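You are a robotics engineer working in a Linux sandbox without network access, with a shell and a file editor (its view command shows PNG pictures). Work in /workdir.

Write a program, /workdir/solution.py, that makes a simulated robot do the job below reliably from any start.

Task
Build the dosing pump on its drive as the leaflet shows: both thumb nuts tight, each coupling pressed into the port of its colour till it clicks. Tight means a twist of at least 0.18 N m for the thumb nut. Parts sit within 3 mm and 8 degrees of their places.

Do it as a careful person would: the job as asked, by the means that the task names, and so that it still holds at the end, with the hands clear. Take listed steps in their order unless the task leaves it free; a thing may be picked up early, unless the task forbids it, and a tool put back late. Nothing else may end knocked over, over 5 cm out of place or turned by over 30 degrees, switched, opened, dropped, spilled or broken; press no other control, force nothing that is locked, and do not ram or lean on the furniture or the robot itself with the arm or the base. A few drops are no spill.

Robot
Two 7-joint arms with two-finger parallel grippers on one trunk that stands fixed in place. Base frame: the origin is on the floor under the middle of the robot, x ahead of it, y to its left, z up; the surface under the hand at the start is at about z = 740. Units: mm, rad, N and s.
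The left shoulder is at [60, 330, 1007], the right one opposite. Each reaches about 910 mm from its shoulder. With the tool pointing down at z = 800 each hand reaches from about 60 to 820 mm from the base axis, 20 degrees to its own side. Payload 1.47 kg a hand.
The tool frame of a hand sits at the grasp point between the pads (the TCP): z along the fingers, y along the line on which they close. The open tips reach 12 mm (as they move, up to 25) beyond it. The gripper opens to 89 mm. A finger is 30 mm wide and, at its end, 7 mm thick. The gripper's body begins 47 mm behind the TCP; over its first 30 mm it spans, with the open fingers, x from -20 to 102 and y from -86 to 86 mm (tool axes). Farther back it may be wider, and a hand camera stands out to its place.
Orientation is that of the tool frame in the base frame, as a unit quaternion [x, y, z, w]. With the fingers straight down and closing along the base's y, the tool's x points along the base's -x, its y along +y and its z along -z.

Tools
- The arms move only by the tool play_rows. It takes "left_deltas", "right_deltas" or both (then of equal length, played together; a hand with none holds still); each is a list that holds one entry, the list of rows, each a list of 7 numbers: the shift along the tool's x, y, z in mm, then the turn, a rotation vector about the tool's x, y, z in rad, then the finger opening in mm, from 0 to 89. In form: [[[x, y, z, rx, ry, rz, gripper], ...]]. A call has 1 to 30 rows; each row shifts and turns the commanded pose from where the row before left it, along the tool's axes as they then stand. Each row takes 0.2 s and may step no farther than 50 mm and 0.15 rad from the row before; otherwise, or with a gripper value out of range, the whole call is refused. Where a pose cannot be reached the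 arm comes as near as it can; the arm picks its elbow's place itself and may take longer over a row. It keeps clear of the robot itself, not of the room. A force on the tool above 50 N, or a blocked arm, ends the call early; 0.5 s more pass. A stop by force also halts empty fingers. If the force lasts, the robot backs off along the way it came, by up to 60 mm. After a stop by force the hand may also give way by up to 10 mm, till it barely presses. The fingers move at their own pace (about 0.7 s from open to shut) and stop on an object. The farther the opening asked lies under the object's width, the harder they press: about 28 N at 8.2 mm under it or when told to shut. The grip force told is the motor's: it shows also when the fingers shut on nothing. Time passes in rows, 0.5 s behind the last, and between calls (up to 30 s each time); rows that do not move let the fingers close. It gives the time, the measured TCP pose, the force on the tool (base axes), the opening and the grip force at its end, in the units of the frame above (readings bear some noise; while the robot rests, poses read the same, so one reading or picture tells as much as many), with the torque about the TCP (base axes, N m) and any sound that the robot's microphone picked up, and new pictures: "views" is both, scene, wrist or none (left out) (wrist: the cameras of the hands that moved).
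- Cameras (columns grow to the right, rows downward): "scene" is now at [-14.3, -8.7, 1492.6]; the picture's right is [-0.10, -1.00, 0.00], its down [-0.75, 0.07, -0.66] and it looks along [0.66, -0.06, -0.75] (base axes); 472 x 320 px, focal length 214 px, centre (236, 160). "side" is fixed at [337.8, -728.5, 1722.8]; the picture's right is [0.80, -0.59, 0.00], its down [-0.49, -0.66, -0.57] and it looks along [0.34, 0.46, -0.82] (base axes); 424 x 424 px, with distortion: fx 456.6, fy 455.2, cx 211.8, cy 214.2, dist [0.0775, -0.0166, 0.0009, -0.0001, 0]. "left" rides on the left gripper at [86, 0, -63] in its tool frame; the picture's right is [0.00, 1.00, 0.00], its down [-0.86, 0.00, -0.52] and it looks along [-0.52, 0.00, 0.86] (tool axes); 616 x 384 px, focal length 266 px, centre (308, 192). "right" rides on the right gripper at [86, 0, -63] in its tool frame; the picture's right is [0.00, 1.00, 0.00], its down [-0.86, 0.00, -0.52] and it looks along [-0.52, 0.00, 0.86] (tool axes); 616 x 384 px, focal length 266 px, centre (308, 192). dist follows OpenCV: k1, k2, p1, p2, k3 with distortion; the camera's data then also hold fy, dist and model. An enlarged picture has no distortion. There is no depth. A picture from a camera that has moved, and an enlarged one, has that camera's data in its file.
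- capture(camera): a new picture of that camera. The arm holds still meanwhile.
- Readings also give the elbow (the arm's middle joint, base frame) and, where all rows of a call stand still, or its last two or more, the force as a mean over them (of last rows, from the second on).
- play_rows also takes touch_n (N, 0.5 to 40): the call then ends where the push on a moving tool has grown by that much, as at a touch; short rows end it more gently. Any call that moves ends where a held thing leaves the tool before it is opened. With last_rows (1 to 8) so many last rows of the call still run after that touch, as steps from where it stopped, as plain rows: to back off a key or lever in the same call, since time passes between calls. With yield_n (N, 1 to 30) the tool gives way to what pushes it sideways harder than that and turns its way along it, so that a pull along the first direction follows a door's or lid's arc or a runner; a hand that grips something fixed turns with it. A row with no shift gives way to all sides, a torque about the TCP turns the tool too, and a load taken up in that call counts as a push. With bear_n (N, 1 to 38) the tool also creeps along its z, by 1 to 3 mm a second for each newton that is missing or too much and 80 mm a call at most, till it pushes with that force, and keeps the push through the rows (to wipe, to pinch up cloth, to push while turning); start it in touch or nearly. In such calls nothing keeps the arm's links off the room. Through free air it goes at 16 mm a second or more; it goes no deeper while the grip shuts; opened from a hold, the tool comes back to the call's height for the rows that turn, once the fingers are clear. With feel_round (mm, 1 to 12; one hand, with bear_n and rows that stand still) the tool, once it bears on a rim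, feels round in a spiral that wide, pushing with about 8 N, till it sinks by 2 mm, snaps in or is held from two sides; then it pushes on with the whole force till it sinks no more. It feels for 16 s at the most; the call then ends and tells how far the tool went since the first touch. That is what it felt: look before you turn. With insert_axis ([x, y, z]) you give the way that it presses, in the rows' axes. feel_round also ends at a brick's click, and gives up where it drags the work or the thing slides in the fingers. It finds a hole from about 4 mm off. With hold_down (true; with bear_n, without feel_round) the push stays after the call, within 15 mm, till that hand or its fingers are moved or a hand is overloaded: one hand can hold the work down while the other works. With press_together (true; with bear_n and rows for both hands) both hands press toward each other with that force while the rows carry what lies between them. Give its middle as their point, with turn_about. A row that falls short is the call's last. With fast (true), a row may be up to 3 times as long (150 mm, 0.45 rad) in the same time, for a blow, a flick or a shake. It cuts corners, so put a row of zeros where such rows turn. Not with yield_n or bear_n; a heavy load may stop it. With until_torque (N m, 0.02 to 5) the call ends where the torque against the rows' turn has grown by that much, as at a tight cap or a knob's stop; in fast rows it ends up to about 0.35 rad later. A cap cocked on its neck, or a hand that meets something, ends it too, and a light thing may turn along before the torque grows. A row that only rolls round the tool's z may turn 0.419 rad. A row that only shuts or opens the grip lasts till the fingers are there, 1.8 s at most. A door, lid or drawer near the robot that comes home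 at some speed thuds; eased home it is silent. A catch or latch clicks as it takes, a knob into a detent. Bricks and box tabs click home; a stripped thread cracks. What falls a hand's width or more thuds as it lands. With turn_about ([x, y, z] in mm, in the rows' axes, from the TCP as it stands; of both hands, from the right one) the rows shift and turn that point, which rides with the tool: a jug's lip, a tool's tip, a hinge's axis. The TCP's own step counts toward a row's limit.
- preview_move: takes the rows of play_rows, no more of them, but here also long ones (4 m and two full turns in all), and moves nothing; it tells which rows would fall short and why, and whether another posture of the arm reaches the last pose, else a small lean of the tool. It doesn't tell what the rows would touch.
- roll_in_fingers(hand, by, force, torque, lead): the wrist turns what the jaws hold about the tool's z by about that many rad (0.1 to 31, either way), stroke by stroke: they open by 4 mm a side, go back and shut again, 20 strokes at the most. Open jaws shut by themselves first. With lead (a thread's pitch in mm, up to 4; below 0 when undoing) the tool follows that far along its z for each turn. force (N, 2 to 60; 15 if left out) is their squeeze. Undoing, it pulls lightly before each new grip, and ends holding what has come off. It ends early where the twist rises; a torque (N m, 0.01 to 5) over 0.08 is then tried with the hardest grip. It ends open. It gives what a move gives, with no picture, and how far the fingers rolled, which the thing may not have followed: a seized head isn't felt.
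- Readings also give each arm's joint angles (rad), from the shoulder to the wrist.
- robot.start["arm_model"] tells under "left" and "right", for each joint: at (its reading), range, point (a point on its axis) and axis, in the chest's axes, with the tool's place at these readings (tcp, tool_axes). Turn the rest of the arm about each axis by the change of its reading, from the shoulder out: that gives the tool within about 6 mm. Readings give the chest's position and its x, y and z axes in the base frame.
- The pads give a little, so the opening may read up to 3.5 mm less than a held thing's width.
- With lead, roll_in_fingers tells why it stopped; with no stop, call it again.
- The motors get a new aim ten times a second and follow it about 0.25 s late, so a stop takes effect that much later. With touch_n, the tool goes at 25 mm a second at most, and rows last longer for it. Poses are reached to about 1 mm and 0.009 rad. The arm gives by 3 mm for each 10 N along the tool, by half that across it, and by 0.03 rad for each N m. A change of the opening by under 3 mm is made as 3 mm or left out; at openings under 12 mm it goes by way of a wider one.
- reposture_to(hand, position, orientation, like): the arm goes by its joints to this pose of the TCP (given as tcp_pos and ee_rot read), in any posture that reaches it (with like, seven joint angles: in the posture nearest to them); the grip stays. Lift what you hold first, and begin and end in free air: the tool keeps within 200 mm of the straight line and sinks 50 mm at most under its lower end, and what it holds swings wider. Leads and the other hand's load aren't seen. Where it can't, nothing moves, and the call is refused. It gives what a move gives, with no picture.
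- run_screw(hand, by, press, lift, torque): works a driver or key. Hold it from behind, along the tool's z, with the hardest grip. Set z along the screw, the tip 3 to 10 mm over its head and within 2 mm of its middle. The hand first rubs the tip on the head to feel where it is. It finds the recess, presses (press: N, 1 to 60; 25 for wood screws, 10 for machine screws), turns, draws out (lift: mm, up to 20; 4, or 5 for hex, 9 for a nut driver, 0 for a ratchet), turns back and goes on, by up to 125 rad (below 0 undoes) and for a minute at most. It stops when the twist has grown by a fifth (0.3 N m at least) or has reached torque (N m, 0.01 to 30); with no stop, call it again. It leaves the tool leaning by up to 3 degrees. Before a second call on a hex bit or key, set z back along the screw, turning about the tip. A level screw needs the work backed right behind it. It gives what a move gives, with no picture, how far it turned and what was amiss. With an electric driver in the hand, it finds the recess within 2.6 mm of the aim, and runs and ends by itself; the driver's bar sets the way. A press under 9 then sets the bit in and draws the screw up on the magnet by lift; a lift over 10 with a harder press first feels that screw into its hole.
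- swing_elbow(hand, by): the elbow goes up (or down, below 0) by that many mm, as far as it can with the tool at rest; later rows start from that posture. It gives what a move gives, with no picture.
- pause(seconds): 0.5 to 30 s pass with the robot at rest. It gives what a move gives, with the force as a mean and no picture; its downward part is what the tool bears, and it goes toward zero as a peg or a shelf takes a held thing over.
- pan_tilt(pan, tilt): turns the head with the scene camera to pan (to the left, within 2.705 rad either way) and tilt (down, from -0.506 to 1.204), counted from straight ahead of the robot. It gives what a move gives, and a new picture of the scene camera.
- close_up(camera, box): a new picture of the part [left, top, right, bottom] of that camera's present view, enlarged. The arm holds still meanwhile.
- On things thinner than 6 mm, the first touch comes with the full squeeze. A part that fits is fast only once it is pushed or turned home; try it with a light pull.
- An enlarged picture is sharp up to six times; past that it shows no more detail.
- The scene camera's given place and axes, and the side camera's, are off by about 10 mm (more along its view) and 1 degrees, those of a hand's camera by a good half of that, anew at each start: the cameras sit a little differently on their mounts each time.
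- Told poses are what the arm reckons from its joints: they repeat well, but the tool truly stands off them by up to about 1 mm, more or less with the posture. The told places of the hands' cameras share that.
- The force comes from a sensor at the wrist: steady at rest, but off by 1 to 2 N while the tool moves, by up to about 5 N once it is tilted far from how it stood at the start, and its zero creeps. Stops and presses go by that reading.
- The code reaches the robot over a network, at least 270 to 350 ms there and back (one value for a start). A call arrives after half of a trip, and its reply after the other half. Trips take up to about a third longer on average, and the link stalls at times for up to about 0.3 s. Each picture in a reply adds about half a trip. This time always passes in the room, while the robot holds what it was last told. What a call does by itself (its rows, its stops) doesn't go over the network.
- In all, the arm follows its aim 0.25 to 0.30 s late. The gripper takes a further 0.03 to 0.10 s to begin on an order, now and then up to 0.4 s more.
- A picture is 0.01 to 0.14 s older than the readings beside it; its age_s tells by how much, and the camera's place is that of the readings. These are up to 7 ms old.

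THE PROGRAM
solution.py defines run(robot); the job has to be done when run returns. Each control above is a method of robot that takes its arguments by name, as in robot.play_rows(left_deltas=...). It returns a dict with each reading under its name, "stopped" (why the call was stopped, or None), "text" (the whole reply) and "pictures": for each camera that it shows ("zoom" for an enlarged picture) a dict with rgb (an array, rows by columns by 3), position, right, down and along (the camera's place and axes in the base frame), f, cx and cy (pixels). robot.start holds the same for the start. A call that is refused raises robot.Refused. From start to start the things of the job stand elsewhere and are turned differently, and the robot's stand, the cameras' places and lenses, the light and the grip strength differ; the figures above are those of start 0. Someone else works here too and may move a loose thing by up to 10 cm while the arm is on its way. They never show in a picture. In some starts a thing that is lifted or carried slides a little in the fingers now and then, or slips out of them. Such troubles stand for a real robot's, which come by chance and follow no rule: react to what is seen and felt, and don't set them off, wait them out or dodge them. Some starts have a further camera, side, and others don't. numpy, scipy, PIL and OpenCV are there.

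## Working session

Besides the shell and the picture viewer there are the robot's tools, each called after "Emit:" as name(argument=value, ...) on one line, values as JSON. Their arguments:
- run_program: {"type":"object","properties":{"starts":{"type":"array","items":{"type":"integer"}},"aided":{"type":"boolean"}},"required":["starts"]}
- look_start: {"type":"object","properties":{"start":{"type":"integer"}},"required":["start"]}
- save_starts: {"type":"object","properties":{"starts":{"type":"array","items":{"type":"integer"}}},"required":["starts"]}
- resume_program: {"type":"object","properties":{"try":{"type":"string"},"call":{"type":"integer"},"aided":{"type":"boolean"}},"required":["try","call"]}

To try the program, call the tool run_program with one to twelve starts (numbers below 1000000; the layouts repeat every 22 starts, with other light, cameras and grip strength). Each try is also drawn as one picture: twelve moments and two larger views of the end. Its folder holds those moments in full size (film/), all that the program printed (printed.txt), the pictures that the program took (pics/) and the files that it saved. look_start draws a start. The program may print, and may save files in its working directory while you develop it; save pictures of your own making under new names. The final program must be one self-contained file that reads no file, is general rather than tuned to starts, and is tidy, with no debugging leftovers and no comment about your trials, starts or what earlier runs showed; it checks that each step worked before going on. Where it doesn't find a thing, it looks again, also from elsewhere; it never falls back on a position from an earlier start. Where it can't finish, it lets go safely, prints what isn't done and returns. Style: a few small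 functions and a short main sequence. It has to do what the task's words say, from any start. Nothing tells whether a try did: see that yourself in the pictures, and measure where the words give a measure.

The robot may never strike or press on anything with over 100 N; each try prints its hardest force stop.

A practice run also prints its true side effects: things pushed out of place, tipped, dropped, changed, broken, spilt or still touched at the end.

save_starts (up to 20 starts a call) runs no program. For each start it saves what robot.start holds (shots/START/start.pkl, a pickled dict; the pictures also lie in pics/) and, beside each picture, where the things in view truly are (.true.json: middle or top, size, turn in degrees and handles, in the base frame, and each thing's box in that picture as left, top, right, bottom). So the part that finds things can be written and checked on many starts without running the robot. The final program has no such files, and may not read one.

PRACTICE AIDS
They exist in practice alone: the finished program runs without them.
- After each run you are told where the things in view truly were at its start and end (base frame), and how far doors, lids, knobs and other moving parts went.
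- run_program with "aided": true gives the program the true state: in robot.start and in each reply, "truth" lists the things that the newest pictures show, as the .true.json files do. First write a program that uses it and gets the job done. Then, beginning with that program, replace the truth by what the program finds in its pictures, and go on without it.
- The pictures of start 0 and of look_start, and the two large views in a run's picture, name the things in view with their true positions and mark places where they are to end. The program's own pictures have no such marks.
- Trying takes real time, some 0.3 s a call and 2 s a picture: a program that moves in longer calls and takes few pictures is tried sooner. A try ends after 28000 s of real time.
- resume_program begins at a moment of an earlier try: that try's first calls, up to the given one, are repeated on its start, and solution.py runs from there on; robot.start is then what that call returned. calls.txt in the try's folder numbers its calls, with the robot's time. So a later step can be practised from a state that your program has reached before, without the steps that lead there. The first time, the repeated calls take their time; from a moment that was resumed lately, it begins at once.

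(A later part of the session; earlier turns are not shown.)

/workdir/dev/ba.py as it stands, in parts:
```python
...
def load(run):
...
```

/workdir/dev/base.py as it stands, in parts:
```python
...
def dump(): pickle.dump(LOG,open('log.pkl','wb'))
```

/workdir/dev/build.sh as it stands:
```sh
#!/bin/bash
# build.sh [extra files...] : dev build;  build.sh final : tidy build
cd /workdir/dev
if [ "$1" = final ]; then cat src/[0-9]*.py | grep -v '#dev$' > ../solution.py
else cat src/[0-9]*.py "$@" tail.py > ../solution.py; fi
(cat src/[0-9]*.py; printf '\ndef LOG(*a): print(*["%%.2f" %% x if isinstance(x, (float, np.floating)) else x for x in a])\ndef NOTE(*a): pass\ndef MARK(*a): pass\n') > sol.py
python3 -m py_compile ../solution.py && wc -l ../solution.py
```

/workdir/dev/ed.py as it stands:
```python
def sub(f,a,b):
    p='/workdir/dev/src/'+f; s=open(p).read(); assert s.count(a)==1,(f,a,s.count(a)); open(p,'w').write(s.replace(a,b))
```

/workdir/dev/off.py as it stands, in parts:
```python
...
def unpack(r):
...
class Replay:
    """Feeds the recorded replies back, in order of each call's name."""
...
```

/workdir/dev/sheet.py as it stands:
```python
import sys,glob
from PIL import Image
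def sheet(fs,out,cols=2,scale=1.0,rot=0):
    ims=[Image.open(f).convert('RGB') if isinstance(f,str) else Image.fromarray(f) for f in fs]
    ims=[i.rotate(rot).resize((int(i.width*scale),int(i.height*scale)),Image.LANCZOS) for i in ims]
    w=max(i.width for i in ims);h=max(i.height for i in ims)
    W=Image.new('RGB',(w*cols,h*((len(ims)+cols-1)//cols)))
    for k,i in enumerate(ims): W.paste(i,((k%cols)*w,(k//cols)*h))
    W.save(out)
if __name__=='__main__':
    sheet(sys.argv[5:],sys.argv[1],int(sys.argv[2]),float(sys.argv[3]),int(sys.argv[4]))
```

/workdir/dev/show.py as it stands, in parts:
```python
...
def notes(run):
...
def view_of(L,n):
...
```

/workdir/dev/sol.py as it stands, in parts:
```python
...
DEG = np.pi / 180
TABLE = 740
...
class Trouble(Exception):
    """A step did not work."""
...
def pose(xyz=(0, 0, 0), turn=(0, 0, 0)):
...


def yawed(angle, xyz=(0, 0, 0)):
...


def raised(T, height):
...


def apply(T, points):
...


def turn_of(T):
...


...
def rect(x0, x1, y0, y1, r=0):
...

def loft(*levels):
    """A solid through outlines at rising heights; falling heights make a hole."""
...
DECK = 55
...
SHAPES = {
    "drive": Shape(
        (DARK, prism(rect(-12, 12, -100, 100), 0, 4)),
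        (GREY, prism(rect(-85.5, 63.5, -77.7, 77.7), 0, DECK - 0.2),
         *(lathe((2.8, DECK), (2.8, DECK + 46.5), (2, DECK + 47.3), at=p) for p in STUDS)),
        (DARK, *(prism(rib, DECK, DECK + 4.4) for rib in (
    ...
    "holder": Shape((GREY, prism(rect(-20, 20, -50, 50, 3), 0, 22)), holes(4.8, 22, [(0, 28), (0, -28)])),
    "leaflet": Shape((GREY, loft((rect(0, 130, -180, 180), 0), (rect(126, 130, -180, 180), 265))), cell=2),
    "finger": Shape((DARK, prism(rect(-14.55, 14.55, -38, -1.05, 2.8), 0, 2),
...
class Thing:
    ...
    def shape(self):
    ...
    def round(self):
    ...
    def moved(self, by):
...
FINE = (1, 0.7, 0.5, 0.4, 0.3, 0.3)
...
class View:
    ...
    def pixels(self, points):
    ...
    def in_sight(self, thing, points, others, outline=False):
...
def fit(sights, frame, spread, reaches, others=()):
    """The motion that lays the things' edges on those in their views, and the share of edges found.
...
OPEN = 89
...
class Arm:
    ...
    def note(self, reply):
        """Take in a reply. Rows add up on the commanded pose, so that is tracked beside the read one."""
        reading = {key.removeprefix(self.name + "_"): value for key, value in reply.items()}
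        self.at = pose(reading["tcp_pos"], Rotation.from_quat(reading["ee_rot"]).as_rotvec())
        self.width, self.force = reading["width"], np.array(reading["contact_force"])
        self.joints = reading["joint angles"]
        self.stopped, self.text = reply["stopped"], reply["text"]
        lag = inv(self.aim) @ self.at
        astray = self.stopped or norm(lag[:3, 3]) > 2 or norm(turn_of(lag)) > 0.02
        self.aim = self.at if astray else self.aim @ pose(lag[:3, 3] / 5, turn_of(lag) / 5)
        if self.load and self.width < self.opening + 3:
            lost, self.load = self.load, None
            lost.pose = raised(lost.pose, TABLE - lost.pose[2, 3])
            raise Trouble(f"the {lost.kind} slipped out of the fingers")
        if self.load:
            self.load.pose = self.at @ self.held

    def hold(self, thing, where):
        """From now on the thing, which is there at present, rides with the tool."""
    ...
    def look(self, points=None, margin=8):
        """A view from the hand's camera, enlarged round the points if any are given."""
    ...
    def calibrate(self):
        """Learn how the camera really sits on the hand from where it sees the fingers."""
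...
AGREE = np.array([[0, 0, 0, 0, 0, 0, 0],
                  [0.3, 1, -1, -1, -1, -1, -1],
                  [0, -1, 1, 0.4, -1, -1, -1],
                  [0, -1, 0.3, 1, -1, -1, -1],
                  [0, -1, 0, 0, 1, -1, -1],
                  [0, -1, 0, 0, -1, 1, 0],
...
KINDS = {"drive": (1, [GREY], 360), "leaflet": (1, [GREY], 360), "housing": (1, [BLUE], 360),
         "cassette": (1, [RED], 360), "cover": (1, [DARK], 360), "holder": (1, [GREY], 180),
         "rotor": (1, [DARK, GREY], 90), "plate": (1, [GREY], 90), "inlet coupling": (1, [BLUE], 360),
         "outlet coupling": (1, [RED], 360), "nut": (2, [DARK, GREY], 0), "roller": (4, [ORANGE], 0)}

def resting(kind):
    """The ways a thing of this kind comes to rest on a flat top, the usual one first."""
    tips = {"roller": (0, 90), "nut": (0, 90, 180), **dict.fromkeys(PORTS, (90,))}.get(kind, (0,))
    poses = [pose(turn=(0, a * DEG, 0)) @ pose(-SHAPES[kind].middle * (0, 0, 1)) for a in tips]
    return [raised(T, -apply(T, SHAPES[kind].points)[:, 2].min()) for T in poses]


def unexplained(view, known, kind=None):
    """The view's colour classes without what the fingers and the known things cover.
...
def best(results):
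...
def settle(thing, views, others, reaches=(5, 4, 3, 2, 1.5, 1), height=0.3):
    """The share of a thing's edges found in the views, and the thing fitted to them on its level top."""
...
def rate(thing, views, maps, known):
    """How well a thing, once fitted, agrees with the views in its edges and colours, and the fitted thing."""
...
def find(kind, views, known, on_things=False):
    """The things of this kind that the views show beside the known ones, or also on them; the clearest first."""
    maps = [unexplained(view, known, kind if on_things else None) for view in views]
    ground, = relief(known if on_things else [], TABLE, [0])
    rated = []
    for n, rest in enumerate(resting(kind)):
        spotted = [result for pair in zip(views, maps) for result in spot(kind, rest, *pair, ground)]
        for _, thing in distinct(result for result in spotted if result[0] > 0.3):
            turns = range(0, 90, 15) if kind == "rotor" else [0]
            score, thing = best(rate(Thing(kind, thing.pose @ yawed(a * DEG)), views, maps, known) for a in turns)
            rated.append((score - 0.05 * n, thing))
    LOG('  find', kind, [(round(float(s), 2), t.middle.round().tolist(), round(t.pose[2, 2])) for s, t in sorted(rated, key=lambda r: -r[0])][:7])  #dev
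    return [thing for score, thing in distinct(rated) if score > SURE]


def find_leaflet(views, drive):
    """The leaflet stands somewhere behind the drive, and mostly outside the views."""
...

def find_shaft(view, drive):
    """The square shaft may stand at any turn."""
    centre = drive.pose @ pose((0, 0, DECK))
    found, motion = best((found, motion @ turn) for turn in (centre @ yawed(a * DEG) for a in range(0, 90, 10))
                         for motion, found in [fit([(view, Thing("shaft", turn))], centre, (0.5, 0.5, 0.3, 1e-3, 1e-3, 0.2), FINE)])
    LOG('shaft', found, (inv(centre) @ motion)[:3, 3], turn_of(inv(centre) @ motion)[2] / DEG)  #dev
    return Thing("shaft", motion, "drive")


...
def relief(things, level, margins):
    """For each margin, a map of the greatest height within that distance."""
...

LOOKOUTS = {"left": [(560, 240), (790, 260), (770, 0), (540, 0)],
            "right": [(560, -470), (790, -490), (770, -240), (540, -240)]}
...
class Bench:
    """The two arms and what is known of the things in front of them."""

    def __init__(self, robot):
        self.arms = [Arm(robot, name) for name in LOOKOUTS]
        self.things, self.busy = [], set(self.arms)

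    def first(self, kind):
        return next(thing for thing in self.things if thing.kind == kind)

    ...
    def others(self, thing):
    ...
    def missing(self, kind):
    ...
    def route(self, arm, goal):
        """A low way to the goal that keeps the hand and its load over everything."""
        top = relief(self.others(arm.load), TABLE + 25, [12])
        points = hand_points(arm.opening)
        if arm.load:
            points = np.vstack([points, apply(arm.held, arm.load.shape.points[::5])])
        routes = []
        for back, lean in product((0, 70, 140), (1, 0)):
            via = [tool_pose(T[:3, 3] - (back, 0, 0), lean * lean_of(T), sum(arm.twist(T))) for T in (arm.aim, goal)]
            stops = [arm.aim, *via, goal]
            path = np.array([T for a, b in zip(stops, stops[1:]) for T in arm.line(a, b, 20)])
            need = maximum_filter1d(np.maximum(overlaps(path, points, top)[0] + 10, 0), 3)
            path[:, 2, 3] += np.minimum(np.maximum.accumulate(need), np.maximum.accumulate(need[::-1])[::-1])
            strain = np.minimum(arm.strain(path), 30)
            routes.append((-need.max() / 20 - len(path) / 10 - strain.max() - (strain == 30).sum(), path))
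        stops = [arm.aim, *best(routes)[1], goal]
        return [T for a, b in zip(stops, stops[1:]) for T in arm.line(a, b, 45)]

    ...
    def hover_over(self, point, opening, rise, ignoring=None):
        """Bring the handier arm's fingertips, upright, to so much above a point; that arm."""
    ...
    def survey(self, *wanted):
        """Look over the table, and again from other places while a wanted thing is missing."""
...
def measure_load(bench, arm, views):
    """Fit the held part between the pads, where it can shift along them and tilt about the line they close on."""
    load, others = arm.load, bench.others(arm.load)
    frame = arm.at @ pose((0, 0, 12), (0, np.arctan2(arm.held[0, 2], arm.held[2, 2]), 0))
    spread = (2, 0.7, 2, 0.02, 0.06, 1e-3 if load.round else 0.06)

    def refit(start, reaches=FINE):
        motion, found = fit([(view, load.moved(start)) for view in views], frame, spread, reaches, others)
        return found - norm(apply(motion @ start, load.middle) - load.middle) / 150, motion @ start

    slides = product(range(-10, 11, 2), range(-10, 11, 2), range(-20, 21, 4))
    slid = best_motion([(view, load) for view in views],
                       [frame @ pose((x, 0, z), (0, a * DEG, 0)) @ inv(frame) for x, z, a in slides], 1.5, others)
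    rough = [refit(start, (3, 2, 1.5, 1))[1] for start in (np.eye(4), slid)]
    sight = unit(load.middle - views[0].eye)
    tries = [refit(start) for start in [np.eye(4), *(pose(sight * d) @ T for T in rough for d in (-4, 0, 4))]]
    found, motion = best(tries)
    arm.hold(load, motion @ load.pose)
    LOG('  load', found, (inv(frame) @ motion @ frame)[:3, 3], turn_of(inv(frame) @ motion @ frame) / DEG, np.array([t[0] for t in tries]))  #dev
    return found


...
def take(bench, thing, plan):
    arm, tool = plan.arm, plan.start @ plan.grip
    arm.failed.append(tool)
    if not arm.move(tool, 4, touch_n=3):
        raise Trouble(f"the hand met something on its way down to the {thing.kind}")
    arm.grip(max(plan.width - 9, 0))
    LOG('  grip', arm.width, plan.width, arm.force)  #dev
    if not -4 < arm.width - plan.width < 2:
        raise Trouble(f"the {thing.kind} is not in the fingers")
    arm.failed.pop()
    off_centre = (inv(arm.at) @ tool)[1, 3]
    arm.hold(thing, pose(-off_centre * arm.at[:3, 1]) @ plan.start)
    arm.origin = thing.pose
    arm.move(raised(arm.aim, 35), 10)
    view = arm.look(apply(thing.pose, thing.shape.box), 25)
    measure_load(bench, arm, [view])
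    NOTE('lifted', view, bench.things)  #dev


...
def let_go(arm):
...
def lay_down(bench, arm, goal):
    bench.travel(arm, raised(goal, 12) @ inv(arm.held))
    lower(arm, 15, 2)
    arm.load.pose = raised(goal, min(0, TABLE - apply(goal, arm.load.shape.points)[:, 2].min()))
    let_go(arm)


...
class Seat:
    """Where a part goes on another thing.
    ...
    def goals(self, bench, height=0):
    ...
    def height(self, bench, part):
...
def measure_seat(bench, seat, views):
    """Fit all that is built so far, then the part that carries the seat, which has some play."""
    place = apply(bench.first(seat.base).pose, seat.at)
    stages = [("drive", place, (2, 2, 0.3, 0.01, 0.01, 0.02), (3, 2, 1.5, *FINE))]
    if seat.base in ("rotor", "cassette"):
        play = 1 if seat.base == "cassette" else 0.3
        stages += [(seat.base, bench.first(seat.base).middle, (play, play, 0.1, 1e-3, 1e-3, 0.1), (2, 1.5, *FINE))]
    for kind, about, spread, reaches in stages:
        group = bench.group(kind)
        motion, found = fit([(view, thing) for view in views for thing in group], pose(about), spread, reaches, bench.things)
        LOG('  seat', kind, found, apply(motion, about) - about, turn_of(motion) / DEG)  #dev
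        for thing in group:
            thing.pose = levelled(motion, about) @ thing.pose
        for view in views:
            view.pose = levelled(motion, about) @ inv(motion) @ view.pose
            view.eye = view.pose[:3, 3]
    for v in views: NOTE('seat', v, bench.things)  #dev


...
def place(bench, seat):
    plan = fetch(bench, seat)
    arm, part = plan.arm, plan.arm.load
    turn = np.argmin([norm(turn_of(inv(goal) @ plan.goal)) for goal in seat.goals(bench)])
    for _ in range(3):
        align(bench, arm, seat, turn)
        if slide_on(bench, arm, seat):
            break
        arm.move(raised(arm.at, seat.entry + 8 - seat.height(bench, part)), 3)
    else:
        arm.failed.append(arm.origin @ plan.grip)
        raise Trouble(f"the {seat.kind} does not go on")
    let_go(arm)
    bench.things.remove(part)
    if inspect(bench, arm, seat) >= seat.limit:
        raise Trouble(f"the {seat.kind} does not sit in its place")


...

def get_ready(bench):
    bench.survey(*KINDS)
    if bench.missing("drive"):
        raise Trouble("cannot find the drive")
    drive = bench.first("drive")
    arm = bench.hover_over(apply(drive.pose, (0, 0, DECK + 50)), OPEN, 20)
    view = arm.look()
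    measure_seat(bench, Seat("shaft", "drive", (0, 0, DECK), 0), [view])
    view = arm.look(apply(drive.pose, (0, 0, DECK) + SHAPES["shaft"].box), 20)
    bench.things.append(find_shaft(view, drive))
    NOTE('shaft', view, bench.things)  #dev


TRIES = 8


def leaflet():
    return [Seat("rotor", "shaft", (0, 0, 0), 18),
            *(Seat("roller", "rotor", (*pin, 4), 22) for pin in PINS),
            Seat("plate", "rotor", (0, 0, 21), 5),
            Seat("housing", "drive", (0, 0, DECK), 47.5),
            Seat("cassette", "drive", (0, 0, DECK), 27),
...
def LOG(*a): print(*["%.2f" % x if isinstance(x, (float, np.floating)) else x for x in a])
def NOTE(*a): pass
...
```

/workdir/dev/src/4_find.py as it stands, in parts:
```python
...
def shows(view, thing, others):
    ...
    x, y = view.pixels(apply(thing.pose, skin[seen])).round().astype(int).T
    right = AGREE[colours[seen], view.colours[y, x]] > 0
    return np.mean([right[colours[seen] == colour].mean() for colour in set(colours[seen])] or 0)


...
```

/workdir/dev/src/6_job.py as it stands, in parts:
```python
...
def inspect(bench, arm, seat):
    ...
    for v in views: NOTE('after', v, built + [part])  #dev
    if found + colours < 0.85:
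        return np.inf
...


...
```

View /tmp/s.png

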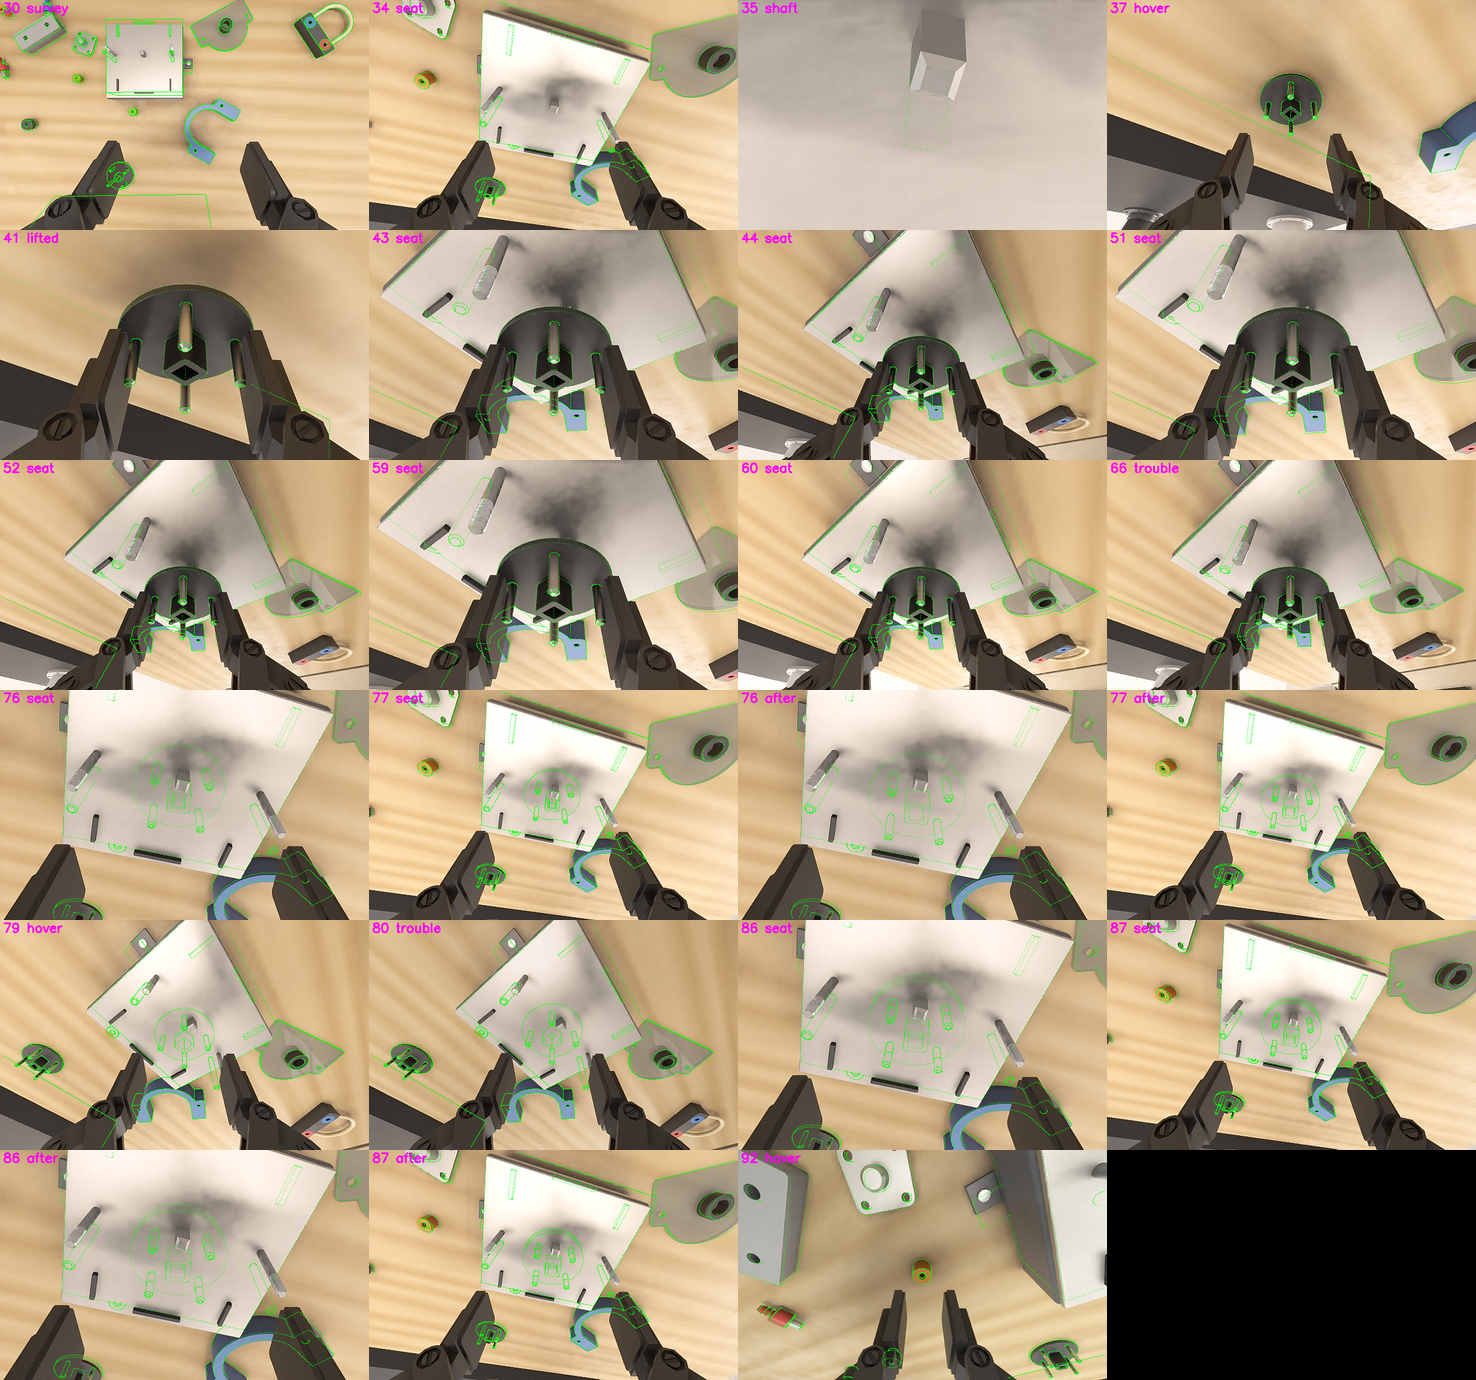

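```bash
cd /workdir/dev; cat t_inspect.py t_find.py | head -70; ls ../runs | tr '\n' ' '; ls ../runs/*/notes.pkl | wc -l
```

```text
import sys; sys.path.insert(0,'/workdir/dev')
from show import *
import sol
sol.LOG=lambda *a:None
class B(Bench):
    def __init__(s,things): s.things=things
def height_of(view,part,others,entry):
    sights=[(view,part)]
    def refit(start):
        motion,found=fit([(view,part.moved(start))],pose(part.middle),(.4,.4,2,1e-3,1e-3,1e-3 if part.round else .03),(1.5,*FINE),others)
        return found,motion@start
    return best(refit(pose((0,0,h))) for h in np.arange(0,entry+3,3))
for run in sys.argv[1:]:
    L,N,M=notes(run)
    if run==sys.argv[1]: print([k for k in L[[n for n in N if n['tag']=='after'][0]['call']][2]])
    A=[n for n in N if n['tag']=='after']; out=[]
    for k,n in enumerate(A):
        v,things=view_of(L,n); seat=STEPS[k]; prev=[t for t in (M[k-1]['things'] if k else [])]
        b=B(things); g=seat.goals(b)[0]
        part=min((t for t in things if t.kind==seat.kind and t.on),key=lambda t:norm(t.pose[:2,3]-g[:2,3]))
        b.things=b.others(part); rest=list(b.things)
        for t in things:
            if t.on and t.kind not in('drive','rotor','leaflet','roller','plate'): t.pose=raised(t.pose,1)
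        b.things=things
        class H(Bench):
            def __init__(s): s.things=things
            def group(s,kind): return [t for t in Bench.group(B(rest),kind)]
        measure_seat(H(),seat,[v])
        goal=min(seat.goals(b),key=lambda G:norm(turn_of(inv(G)@part.pose))); part.pose=goal
        f,m=height_of(v,part,rest,seat.entry)
        vis=part.shape.lengths[v.visible(part,rest)].sum()
        s=f"{seat.kind[:3]} {f:.2f} {(apply(m,part.middle)-part.middle)[2]:.1f} ({vis:.0f})"
        if k+1<len(STEPS):
            nx=STEPS[k+1]; p=Thing(nx.kind,nx.goals(b)[0]); f,m=height_of(v,p,things,nx.entry); s+=f" [{f:.2f} {p.shape.lengths[v.visible(p,things)].sum():.0f}]"
        out.append(s)
    print(run,' | '.join(out),flush=True)
import sys; sys.path.insert(0,'dev')
from off import *
from sol import *
import time
S=pickle.load(open('dev/surveys.pkl','rb'))
NAME={'pump rotor':'rotor','pump roller':'roller','rotor plate':'plate','pump housing':'housing','tube cassette':'cassette','pump cover':'cover','thumb nut':'nut','coupling holder':'holder'}
W={}
for run in list(S)[int(sys.argv[1])::2]:
    t=time.time(); views=S[run]; known=[]; T=truth(int(run.split('start')[1])); line=''
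    for kind,(n,_,_) in KINDS.items():
        if kind=='leaflet':
            known.append(find_leaflet(views,known[0])); p=known[-1].pose; line+=f' leaf {p[:2,3].round()} {turn_of(p)[2]/DEG:.0f}'; continue
        r=find(kind,views,known,740)
        if kind=='drive':
            d,f=settle(r[0][2],views,[],(3,2,1.5,1,1),5); line+=f' {d.pose[:3,3].round(1)} {turn_of(d.pose)[2]/DEG:.1f}'
        line+=f' {kind[:4]}'
        for j,(s,f,th) in enumerate(r[:n+1]):
            e=min([norm(th.middle[:2]-x['centre'][:2]) for x in T if NAME.get(x['name'],x['name'])==kind]+[99])
            line+=f' {s:.2f}/{f:.2f}'+(f'/{e:.0f}' if 1.5<e<99 and j<n else '') if j<n else f' ({s:.2f}/{f:.2f})'
        known+=[x[2] for x in r[:n]]
    print(run,'%.0fs'%(time.time()-t),line,flush=True)
    W[run]=[(k.kind,k.pose) for k in known]
pickle.dump(W,open(f'dev/worlds{sys.argv[1]}.pkl','wb'))
003_start0 004_start0 005_start0 006_start0 007_start0 008_start0 009_start0 010_start0 011_start0 011_start1 011_start2 012_start10 012_start12 012_start14 012_start15 012_start21 012_start3 012_start4 012_start5 012_start6 012_start7 012_start8 012_start9 013_start0 014_start0 015_start0 016_start0 017_start0 018_start0 018_start1 018_start11 018_start2 018_start21 018_start3 019_start1 020_start1 021_start1 022_start1 023_start1 024_start1 025_start1 026_start13 026_start16 026_start17 026_start18 026_start19 026_start20 027_start13 24
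```

```bash
cd /workdir/dev; python3 - <<'E'
from ed import sub
sub('4_find.py', """            turns = range(0, 90, 15) if kind == "rotor" else [0]
            score, thing = best(rate(Thing(kind, thing.pose @ yawed(a * DEG)), views, maps, known) for a in turns)
""", """            turned = [thing.moved(yawed(a * DEG, thing.middle) @ pose(-thing.middle)) for a in LOOK_ALIKE.get(kind, [0])]
            score, thing = best(rate(other, views, maps, known) for other in turned)
""")
sub('4_find.py', """

def resting(kind):""", """# Turns that only the edges tell apart.
LOOK_ALIKE = {"drive": (0, 180), "rotor": range(0, 90, 15)}


def resting(kind):""")
sub('1_geometry.py', "loft((rect(0, 130, -180, 180), 0), (rect(126, 130, -180, 180), 265))", "loft((rect(0, 130, -210, 210), 0), (rect(126, 130, -210, 210), 265))")
E
./build.sh
cat > t_drive.py <<'E'
import sys; sys.path.insert(0,'/workdir/dev')
from show import *
import sol
sol.LOG=lambda *a:None
def surveys():
    for f in sorted(glob.glob('/workdir/runs/*/notes.pkl')):
        run=f.split('/')[-2]; L,N,M=notes(run); V=[view_of(L,n)[0] for n in N if n['tag']=='survey'][:8]
        if V and not run.startswith(('013','014','015','016','017','027')): yield run,V
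    S=pickle.load(open('/workdir/dev/surveys.pkl','rb'))
    for run in S:
        if run.startswith('012'): yield run,S[run]
if __name__=='__main__':
  for run,V in list(surveys())[int(sys.argv[1])::2]:
    d=find('drive',V,[]); maps=[unexplained(v,[]) for v in V]; t=d[0]
    s=[rate(t.moved(yawed(a,t.middle)@pose(-t.middle)),V,maps,[])[0] for a in (0,np.pi)]
    f=[settle(t.moved(yawed(a,t.middle)@pose(-t.middle)),V,[])[0] for a in (0,np.pi)]
    lf=find_leaflet(V,t); ff=settle(lf,V,[],(3,))[0]
    print(run,len(d),t.pose[:2,3].round(),'%.0f'%(turn_of(t.pose)[2]/DEG),np.round(s,2),np.round(f,2),'leaf',apply(lf.pose,(96.5,0,0))[:2].round(),'%.0f %.2f'%(turn_of(lf.pose)[2]/DEG,ff),flush=True)
E
export OMP_NUM_THREADS=1; python3 t_drive.py 0 > /tmp/a0 2>&1 & python3 t_drive.py 1 > /tmp/a1 2>&1; wait; cat /tmp/a0 /tmp/a1 | sort
```

```text
1376 ../solution.py
                  ~~~~^^^^^^^^^^^^^^^^^^^^^^^^^^^^^^^^^
                  ~~~~^^^^^^^^^^^^^^^^^^^^^^^^^^^^^^^^^
                 ~~~~^^^^^^^^^^^
                 ~~~~^^^^^^^^^^^
    S=pickle.load(open('/workdir/dev/surveys.pkl','rb'))
    S=pickle.load(open('/workdir/dev/surveys.pkl','rb'))
    for run,V in list(surveys())[int(sys.argv[1])::2]:
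    for run,V in list(surveys())[int(sys.argv[1])::2]:
  File "/workdir/dev/t_drive.py", line 13, in <module>
  File "/workdir/dev/t_drive.py", line 13, in <module>
  File "/workdir/dev/t_drive.py", line 9, in surveys
  File "/workdir/dev/t_drive.py", line 9, in surveys
FileNotFoundError: [Errno 2] No such file or directory: '/workdir/dev/surveys.pkl'
FileNotFoundError: [Errno 2] No such file or directory: '/workdir/dev/surveys.pkl'
Traceback (most recent call last):
Traceback (most recent call last):
```

```bash
cd /workdir/dev; cat off.py x_survey.py | head -60; python3 - <<'E'
import sys; sys.path.insert(0,'/workdir/dev')
from show import *
L=load('012_start3'); print([(i,n,list(r.get('pictures',{})),kw.get('position')) for i,(n,kw,r) in enumerate(L) if n!='play_rows'])
E
cat ../runs/012_start3/dev.txt 2>/dev/null | head -5; ls ../runs/012_start3
```

```text
import sys,pickle,glob,cv2,numpy as np
sys.path.insert(0,'/workdir/dev')
from sheet import sheet
from truth import truth
np.set_printoptions(precision=2,suppress=True,linewidth=170)
def unpack(r):
    if isinstance(r,str): return r
    r=dict(r)
    if 'pictures' in r: r['pictures']={k:{**p,'rgb':cv2.imdecode(p['rgb'],1)} for k,p in r['pictures'].items()}
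    return r
def load(run): return pickle.load(open(f'/workdir/runs/{run}/log.pkl','rb'))
class End(BaseException): pass
class Replay:
    """Feeds the recorded replies back, in order of each call's name."""
    class Refused(Exception): pass
    def __init__(s,run,upto=10**9):
        s.log=load(run); s.start=unpack(s.log[0][2]); s.i=0; s.upto=upto
    def __getattr__(s,name):
        def call(**kw):
            s.i+=1
            if s.i>=len(s.log) or s.i>s.upto: raise End('end of log')
            n,k,r=s.log[s.i]
            if n!=name: raise End(f'call {s.i}: {name} but log has {n}')
            if isinstance(r,str): raise s.Refused(r)
            s.last=unpack(r); return s.last
        return call
def overlay(view,things,s=2,others=(),gamma=1,col=(0,255,0)):
    from sol import apply
    im=cv2.resize((255*(view.rgb/255.)**gamma).astype(np.uint8),None,fx=s,fy=s,interpolation=cv2.INTER_CUBIC)
    for t in things:
        i=view.visible(t,[o for o in list(things)+list(others) if o is not t])
        for u in view.pixels(apply(t.pose,t.shape.points[i])):
            x,y=np.round((u+.5)*s-.5).astype(int); im[y:y+1+(s>1),x:x+1+(s>1)]=col
    return im


def run(robot):
    arms=[Arm(robot,n) for n in ('left','right')]
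    def above(arm,x,y,z):
        cam=pose((x,y,z))@yawed(-np.pi/2)@DOWN
        return cam@inv(arm.mount)
    arms[1].move(tool_pose((330,-540,1020),(0,0,0),0),45)
    for arm,spots in zip(arms,([(560,240),(790,260),(770,0),(540,0)],[(560,-470),(790,-490),(770,-240),(540,-240)])):
        for i,(x,y) in enumerate(spots):
            T=above(arm,x,y,1120)
            arm.move(T,45)
            if i==0: arm.calibrate()
            arm.look()
        if arm is arms[0]: arm.move(tool_pose((330,arm.side*540,1020),(0,0,0),0),45)
[(0, 'start', ['scene', 'right', 'left', 'side'], None), (4, 'close_up', ['zoom'], None), (6, 'close_up', ['zoom'], None), (8, 'close_up', ['zoom'], None), (9, 'capture', ['left'], None), (11, 'capture', ['left'], None), (13, 'capture', ['left'], None), (15, 'capture', ['left'], None), (19, 'close_up', ['zoom'], None), (21, 'close_up', ['zoom'], None), (23, 'close_up', ['zoom'], None), (24, 'capture', ['right'], None), (26, 'capture', ['right'], None), (28, 'capture', ['right'], None), (30, 'capture', ['right'], None)]
calls.txt
film.png
log.pkl
printed.txt
solution.py
```

```bash
cd /workdir/dev; cat > mk_surveys.py <<'E'
import sys; sys.path.insert(0,'/workdir/dev')
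from show import *
import sol
sol.LOG=lambda *a:None
S={}
for f in sorted(glob.glob('/workdir/runs/012*/log.pkl')):
    run=f.split('/')[-2]; R=Replay(run); V=[]
    for name in ('left','right'):
        arm=Arm(R,name); z=[i for i,(n,kw,r) in enumerate(R.log) if n=='close_up' and kw['camera']==name][0]
        arm.note(unpack(R.log[z-2][2])); arm.aim=arm.at; R.i=z-2; arm.calibrate()
        for i in [i for i,(n,kw,r) in enumerate(R.log) if n=='capture' and kw['camera']==name]:
            R.i=i-1; V.append(arm.look())
    S[run]=V
pickle.dump(S,open('/workdir/dev/surveys.pkl','wb'))
E
export OMP_NUM_THREADS=1; python3 mk_surveys.py;  python3 t_drive.py 0 > /tmp/a0 2>&1 & python3 t_drive.py 1 > /tmp/a1 2>&1; wait; cat /tmp/a0 /tmp/a1 | sort
```

```text
012_start10 1 [ 609. -110.] 0 [1.27 1.  ] [0.35 0.19] leaf [895. -38.] 1 0.48
012_start12 1 [ 608. -209.] 0 [1.38 1.07] [0.47 0.26] leaf [ 890. -183.] -0 0.70
012_start14 1 [ 610. -110.] 0 [1.37 1.06] [0.41 0.23] leaf [904. -46.] 3 0.58
012_start15 1 [ 661. -111.] 0 [1.35 1.09] [0.39 0.25] leaf [ 957. -150.] -1 0.54
012_start21 1 [ 608. -210.] 0 [1.42 1.11] [0.5  0.28] leaf [ 900. -301.] -0 0.71
012_start3 1 [660. -10.] 0 [1.34 1.09] [0.43 0.26] leaf [962.  17.] -3 0.33
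012_start4 1 [659. -10.] 0 [1.42 1.09] [0.48 0.29] leaf [946.  63.] 1 0.62
012_start5 1 [ 611. -111.] -0 [1.27 1.  ] [0.34 0.19] leaf [ 900. -132.] -3 0.38
012_start6 1 [610.  -7.] -0 [1.28 0.95] [0.34 0.18] leaf [885.  16.] 1 0.52
012_start7 1 [ 610. -110.] -0 [1.4  1.03] [0.42 0.23] leaf [893. -57.] 0 0.42
012_start8 1 [ 611. -209.] 0 [1.38 1.07] [0.47 0.29] leaf [ 901. -280.] -2 0.47
012_start9 1 [ 712. -110.] 1 [1.25 1.05] [0.38 0.25] leaf [999. -88.] -0 0.51
018_start0 1 [ 660. -160.] 0 [1.22 1.02] [0.31 0.2 ] leaf [ 966. -170.] -1 0.40
018_start1 1 [ 608. -109.] -0 [1.39 1.1 ] [0.45 0.25] leaf [ 914. -194.] -3 0.71
018_start11 1 [ 609. -111.] 0 [1.34 1.12] [0.45 0.26] leaf [889. -81.] -2 0.65
018_start2 1 [ 609. -162.] -0 [1.29 1.07] [0.37 0.22] leaf [ 884. -135.] 3 0.61
018_start21 1 [ 609. -210.] -0 [1.39 1.12] [0.47 0.26] leaf [ 901. -301.] -1 0.57
018_start3 1 [660. -10.] 0 [1.34 1.09] [0.42 0.25] leaf [959.  17.] -4 0.68
026_start13 1 [ 659. -160.] 0 [1.32 1.08] [0.37 0.25] leaf [ 978. -111.] 0 0.42
026_start16 1 [ 610. -111.] -0 [1.38 1.09] [0.42 0.24] leaf [ 887. -192.] -0 0.49
026_start17 1 [ 610. -111.] 0 [1.23 1.03] [0.33 0.19] leaf [911. -26.] 3 0.32
026_start18 1 [609.  -8.] 0 [1.31 1.02] [0.38 0.23] leaf [918.  43.] -2 0.53
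026_start19 1 [ 609. -109.] 1 [1.31 1.09] [0.36 0.22] leaf [ 916. -204.] 1 0.23
026_start20 1 [ 608. -109.] 0 [1.33 1.09] [0.39 0.24] leaf [ 896. -162.] -2 0.40
```

```bash
cd /workdir/dev; grep "find drive" ../runs/027_start13/dev.txt | cut -c1-300; cat > /tmp/t.py <<'E'
import sys; sys.path.insert(0,'/workdir/dev')
from show import *
L,N,M=notes('27_13'); V=[view_of(L,n)[0] for n in N if n['tag']=='survey'][:8]
t=find('drive',V,[])[0]; maps=[unexplained(v,[]) for v in V]
print(t.pose[:3,3],turn_of(t.pose)/DEG)
for dx in (-20,-10,0,10,20):
    s,u=rate(t.moved(yawed(np.pi,t.middle+(dx,0,0))@pose(-t.middle)),V,maps,[]); print(dx,s,u.middle,settle(u,V,[])[0])
E
python3 /tmp/t.py
```

```text
[30]   find drive [(0.89, [661.0, -160.0, 791.0], 1), (0.88, [647.0, -162.0, 789.0], 1), (0.79, [957.0, -193.0, 791.0], 1), (0.7, [955.0, -34.0, 791.0], 1), (0.52, [649.0, -128.0, 791.0], 1), (0.4, [764.0, -834.0, 791.0], 1)]
  find drive [(0.96, [647.0, -162.0, 789.0], 1), (0.96, [660.0, -160.0, 791.0], 1), (0.82, [957.0, -193.0, 791.0], 1), (0.72, [955.0, -34.0, 791.0], 1), (0.56, [649.0, -128.0, 791.0], 1), (0.45, [764.0, -834.0, 791.0], 1)]
[ 647.8  -150.71  737.43] [-0.33 -0.12 89.56]
-20 0.6490216501333338 [ 627.43 -161.61  786.96] 0.13328428499983275
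-10 0.712737768129084 [ 636.36 -161.52  786.91] 0.1322836458538646
0 0.8667085813983219 [ 648.07 -161.89  787.95] 0.1716312516532215
10 0.8541466344470402 [ 656.12 -161.57  787.22] 0.1525237368324962
20 0.7020066929716546 [ 666.73 -161.55  787.12] 0.12476769679995645
```

```bash
cd /workdir/dev; python3 - <<'E'
from ed import sub
sub('4_find.py', '"drive": (0, 180)', '"drive": range(0, 360, 90)')
s=open('src/4_find.py').read()
a=s.index('def find_shaft')
s=s[:a]+'''def find_shaft(view, drive):
    """The share of the square shaft's edges that the view shows, and the shaft, which may stand at any turn."""
    tries = [Thing("shaft", drive.pose @ yawed(a * DEG, (0, 0, DECK)), "drive") for a in range(0, 90, 10)]
    fits = [(shaft, *fit([(view, shaft)], shaft.pose, (0.5, 0.5, 0.3, 1e-3, 1e-3, 0.2), FINE)) for shaft in tries]
    return best((found, shaft.moved(motion)) for shaft, motion, found in fits)
'''
open('src/4_find.py','w').write(s)
s=open('src/6_job.py').read()
a=s.index('def get_ready'); b=s.index('TRIES = 8')
s=s[:a]+'''def get_ready(bench):
    """Find everything, and make sure of the drive by a close look at its shaft."""
    for _ in range(3):
        bench.things = []
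        bench.survey(*KINDS)
        if bench.missing("drive"):
            break
        drive = bench.first("drive")
        arm = bench.hover_over(apply(drive.pose, (0, 0, DECK + 50)), OPEN, 20)
        measure_seat(bench, Seat("shaft", "drive", (0, 0, DECK), 0), [arm.look()])
        view = arm.look(apply(drive.pose, (0, 0, DECK) + SHAPES["shaft"].box), 20)
        found, shaft = find_shaft(view, drive)
        bench.things.append(shaft)
        LOG('shaft', found, (inv(drive.pose) @ shaft.pose)[:3, 3], turn_of(inv(drive.pose) @ shaft.pose)[2] / DEG)  #dev
        NOTE('shaft', view, bench.things)  #dev
        if found > 0.25:
            return
    raise Trouble("cannot find the drive")


'''+s[b:].replace('TRIES = 8\n\n\n','')
s=s.replace('''LOOKOUTS = {"left"''','''TRIES = 8
LOOKOUTS = {"left"''')
open('src/6_job.py','w').write(s)
# held parts are not among the things
sub('6_job.py', "top = relief(self.others(arm.load), TABLE + 25, [12])", "top = relief(self.things, TABLE + 25, [12])")
sub('6_job.py', "    load, others = arm.load, bench.others(arm.load)\n", "    load, others = arm.load, bench.things\n")
sub('6_job.py', "    arm.origin = thing.pose\n", "    arm.origin = thing.pose\n    bench.things.remove(thing)\n")
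sub('6_job.py', "NOTE('lifted', view, bench.things)", "NOTE('lifted', view, bench.things + [thing])")
sub('6_job.py', """[:, 2].min()))
    let_go(arm)""", """[:, 2].min()))
    bench.things.append(arm.load)
    let_go(arm)""")
sub('6_job.py', """    stages = [("drive", place""", """    others = bench.things + [arm.load for arm in bench.arms if arm.load]
    stages = [("drive", place""")
sub('6_job.py', "pose(about), spread, reaches, bench.things)", "pose(about), spread, reaches, others)")
sub('6_job.py', "NOTE('seat', v, bench.things)", "NOTE('seat', v, others)")
sub('6_job.py', "    bench.things.remove(part)\n    if inspect", "    if inspect")
sub('3_arm.py', """            lost, self.load = self.load, None
            lost.pose = raised(lost.pose, TABLE - lost.pose[2, 3])
""", """            lost, self.load = self.load, None
""")
sub('6_job.py', """and what is known of the things in front of them.""", """and what is known of the things in front of them, but for those that they hold.""")
E
./build.sh
cat > t_inspect.py <<'E'
import sys; sys.path.insert(0,'/workdir/dev')
from show import *
import sol
sol.LOG=lambda *a:None
class B(Bench):
    def __init__(s,things): s.things=things; s.arms=[]
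def shows2(view, thing, others):
    step = len(thing.shape.skin) // 1500 + 1
    skin, colours = thing.shape.skin[::step], thing.shape.colours[::step]
    seen = view.in_sight(thing, skin, others)
    x, y = view.pixels(apply(thing.pose, skin[seen])).round().astype(int).T
    right = np.maximum(AGREE[colours[seen], view.colours[y, x]],0)
    return np.mean([right[colours[seen] == colour].mean() for colour in set(colours[seen])] or 0)
def judge(b,seat,views,built):
    tries=[]; part=Thing(seat.kind, seat.goals(b)[0])
    for start in (Thing(seat.kind, seat.goals(b, h)[0]) for h in np.arange(0, seat.entry + 3, 3)):
        spread = (0.5, 0.5, 2, 0.02, 0.02, 1e-3 if part.round else 0.03)
        motion, found = fit([(view, start) for view in views], start.pose, spread, (1.5, *FINE), built)
        tries.append((found, start.moved(motion)))
    found, part = best(tries)
    return f"{found:.2f}/{shows2(views[-1],part,built):.2f}/{seat.height(b,part):.0f}"
STEPS=leaflet()
for run in sys.argv[1:]:
    L,N,M=notes(run); A=[n for n in N if n['tag']=='after']; P=[];Q=[]
    for n in A:
        v,things=view_of(L,n); b=B(things); k=sum(1 for t in things if t.on and t.kind not in('drive','leaflet','shaft'))-1
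        if v.f>300 or k<0: continue
        seat=STEPS[k]; g=seat.goals(b)[0]
        part=min((t for t in things if t.kind==seat.kind and t.on),key=lambda t:norm(t.pose[:2,3]-g[:2,3]))
        measure_seat(b,seat,[v]); P.append(f"{seat.kind[:3]} "+judge(b,seat,[v],b.others(part)))
        if k<12: Q.append(f"{STEPS[k+1].kind[:3]} "+judge(b,STEPS[k+1],[v],things))
    print(run,'+',' '.join(P),'\n     -',' '.join(Q),flush=True)
E
export OMP_NUM_THREADS=1; python3 t_inspect.py 18_0 18_1 18_11 > /tmp/a0 2>&1 & python3 t_inspect.py 18_2 18_21 18_3 19_1 > /tmp/a1 2>&1; wait; cat /tmp/a0 /tmp/a1; python3 /tmp/t.py | head -2 | cut -c1-200
```

```text
1380 ../solution.py
18_0 +  
     - 
18_1 +  
     - 
18_11 + hou 0.71/0.79/-0 cov 0.59/0.70/-1 
     - cas 0.13/0.12/24 nut 0.16/0.23/19
18_2 + hou 0.69/0.84/-1 cov 0.59/0.74/-1 
     - cas 0.14/0.16/11 nut 0.11/0.21/6
18_21 + cov 0.53/0.73/-1 
     - nut 0.23/0.13/9
18_3 + cov 0.58/0.73/-1 
     - nut 0.22/0.20/6
19_1 + cov 0.39/0.78/-2 cov 0.56/0.77/-1 nut 0.64/0.96/-2 nut 0.63/0.96/-1 nut 0.60/0.97/-1 nut 0.43/0.78/3 nut 0.56/0.81/-0 nut 0.44/0.80/0 nut 0.59/0.82/5 nut 0.54/0.83/-0 nut 0.58/0.76/2 nut 0.48/0.78/0 nut 0.58/0.78/-1 nut 0.50/0.79/2 nut 0.54/0.78/-1 nut 0.48/0.79/3 nut 0.57/0.77/-1 nut 0.48/0.82/0 nut 0.55/0.81/3 nut 0.46/0.77/3 
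     - nut 0.58/1.00/3 nut 0.57/0.94/-2 nut 0.66/0.96/3 nut 0.63/0.99/-2 inl 0.45/0.93/4 inl 0.29/0.92/5 inl 0.35/0.88/4 inl 0.33/0.91/4 inl 0.42/0.92/5 inl 0.36/0.86/5 inl 0.38/0.90/4 inl 0.35/0.91/5 inl 0.41/0.89/5 inl 0.29/0.74/15 inl 0.41/0.90/5 inl 0.31/0.69/15 inl 0.37/0.88/4 inl 0.29/0.75/15 inl 0.42/0.90/4 inl 0.31/0.65/15
  find drive [(1.33, [647.0, -160.0, 791.0], 1), (0.96, [660.0, -160.0, 791.0], 1), (0.82, [957.0, -193.0, 791.0], 1), (0.72, [955.0, -34.0, 791.0], 1), (0.72, [649.0, -128.0, 791.0], 1), (0.45, [764.
[ 658.1  -159.47  739.75] [0.25 0.14 0.13]
```

```bash
cd /workdir/dev; sed -i 's/if v.f>300 or k<0: continue/if k<0 or k in done: continue\n        done.add(k)/; s/P=\[\];Q=\[\]/P=[];Q=[];done=set()/' t_inspect.py; export OMP_NUM_THREADS=1; python3 t_inspect.py 18_0 18_1 18_11 > /tmp/a0 2>&1 & python3 t_inspect.py 18_2 18_21 18_3 > /tmp/a1 2>&1; wait; cat /tmp/a0 /tmp/a1
```

```text
18_0 + rot 0.57/0.93/1 rol 0.48/0.94/-0 rol 0.48/0.89/-0 rol 0.41/0.98/2 rol 0.42/1.00/0 pla 0.49/0.77/1 hou 0.67/0.73/-1 cas 0.66/0.81/-0 cov 0.50/0.71/-0 nut 0.46/0.98/-1 nut 0.40/1.00/-2 inl 0.13/0.57/12 out 0.30/0.92/5 
     - rol 0.09/0.00/0 rol 0.07/0.00/0 rol 0.06/0.00/6 rol 0.19/0.00/24 pla 0.12/0.37/0 hou 0.08/0.00/7 cas 0.15/0.15/4 cov 0.18/0.38/0 nut 0.04/0.19/12 nut 0.25/0.04/12 inl 0.04/0.15/6 out 0.09/0.22/12
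18_1 + rot 0.48/0.98/0 rol 0.51/0.94/-0 rol 0.40/0.95/1 rol 0.46/1.00/0 rol 0.41/0.99/2 pla 0.52/0.78/1 hou 0.65/0.74/-1 cas 0.61/0.84/-1 cov 0.44/0.70/-1 nut 0.43/0.98/-1 nut 0.46/1.00/-2 inl 0.24/0.91/4 out 0.31/0.94/5 
     - rol 0.08/0.00/6 rol 0.06/0.00/2 rol 0.11/0.00/5 rol 0.18/0.00/24 pla 0.13/0.29/3 hou 0.06/0.00/18 cas 0.13/0.16/6 cov 0.09/0.35/0 nut 0.04/0.04/19 nut 0.00/0.00/0 inl 0.26/0.12/13 out 0.10/0.19/12
18_11 + rot 0.65/0.97/2 rol 0.50/0.94/-0 rol 0.54/0.93/-0 rol 0.55/0.99/-0 rol 0.56/0.98/0 pla 0.54/0.72/1 hou 0.71/0.79/-0 cas 0.69/0.82/-1 cov 0.59/0.70/-1 nut 0.45/0.99/-1 nut 0.07/0.74/-0 inl 0.20/0.37/12 out 0.32/0.94/6 
     - rol 0.10/0.00/6 rol 0.06/0.00/2 rol 0.06/0.00/24 rol 0.20/0.00/21 pla 0.12/0.25/-0 hou 0.09/0.00/-2 cas 0.13/0.12/24 cov 0.13/0.35/-0 nut 0.16/0.23/19 nut 0.00/0.00/-0 inl 0.00/0.00/0 out 0.07/0.20/12
18_2 + rot 0.49/0.97/0 rol 0.45/0.93/-0 rol 0.51/0.89/0 rol 0.11/0.78/-0 rol 0.45/0.99/1 pla 0.43/0.82/1 hou 0.69/0.84/-1 cas 0.62/0.84/-1 cov 0.59/0.74/-1 nut 0.41/0.98/3 nut 0.34/0.99/-2 inl 0.29/0.96/5 out 0.36/0.94/5 
     - rol 0.09/0.00/6 rol 0.05/0.00/6 rol 0.05/0.00/6 rol 0.14/0.00/21 pla 0.12/0.18/0 hou 0.09/0.00/17 cas 0.14/0.16/11 cov 0.12/0.20/-0 nut 0.11/0.21/6 nut 0.00/0.00/0 inl 0.08/0.15/2 out 0.09/0.21/12
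18_21 + rot 0.66/0.98/1 rol 0.54/0.92/0 rol 0.60/1.00/-0 rol 0.62/1.00/0 rol 0.49/0.97/1 pla 0.63/0.82/1 hou 0.71/0.77/-1 cas 0.71/0.82/-1 cov 0.53/0.73/-1 nut 0.47/0.97/-1 nut 0.08/0.52/-1 inl 0.14/0.31/11 out 0.43/0.92/6 
     - rol 0.13/0.00/24 rol 0.06/0.00/6 rol 0.17/0.00/25 rol 0.12/0.00/-0 pla 0.16/0.21/-1 hou 0.07/0.03/33 cas 0.23/0.20/16 cov 0.14/0.33/-0 nut 0.23/0.13/9 nut 0.00/0.00/0 inl 0.20/0.14/12 out 0.06/0.20/12
18_3 + rot 0.61/0.98/0 rol 0.49/0.94/-0 rol 0.55/0.90/0 rol 0.59/1.00/1 rol 0.60/1.00/1 pla 0.57/0.83/1 hou 0.67/0.84/-0 cas 0.71/0.82/-1 cov 0.58/0.73/-1 nut 0.25/0.97/2 nut 0.43/1.00/-2 inl 0.41/0.91/5 out 0.37/0.45/4 
     - rol 0.10/0.00/10 rol 0.07/0.00/2 rol 0.07/0.00/6 rol 0.13/0.00/3 pla 0.13/0.26/1 hou 0.09/0.00/49 cas 0.14/0.12/15 cov 0.16/0.33/12 nut 0.22/0.20/6 nut 0.00/0.00/0 inl 0.36/0.08/-1 out 0.08/0.30/12
```

```bash
cd /workdir/dev; python3 - <<'E'
from ed import sub
sub('4_find.py', "right = AGREE[colours[seen], view.colours[y, x]] > 0", "right = np.maximum(AGREE[colours[seen], view.colours[y, x]], 0)")
sub('6_job.py', "if found + colours < 0.85:", "if found * colours < 0.15:")
E
./build.sh
```

```text
1380 ../solution.py
```

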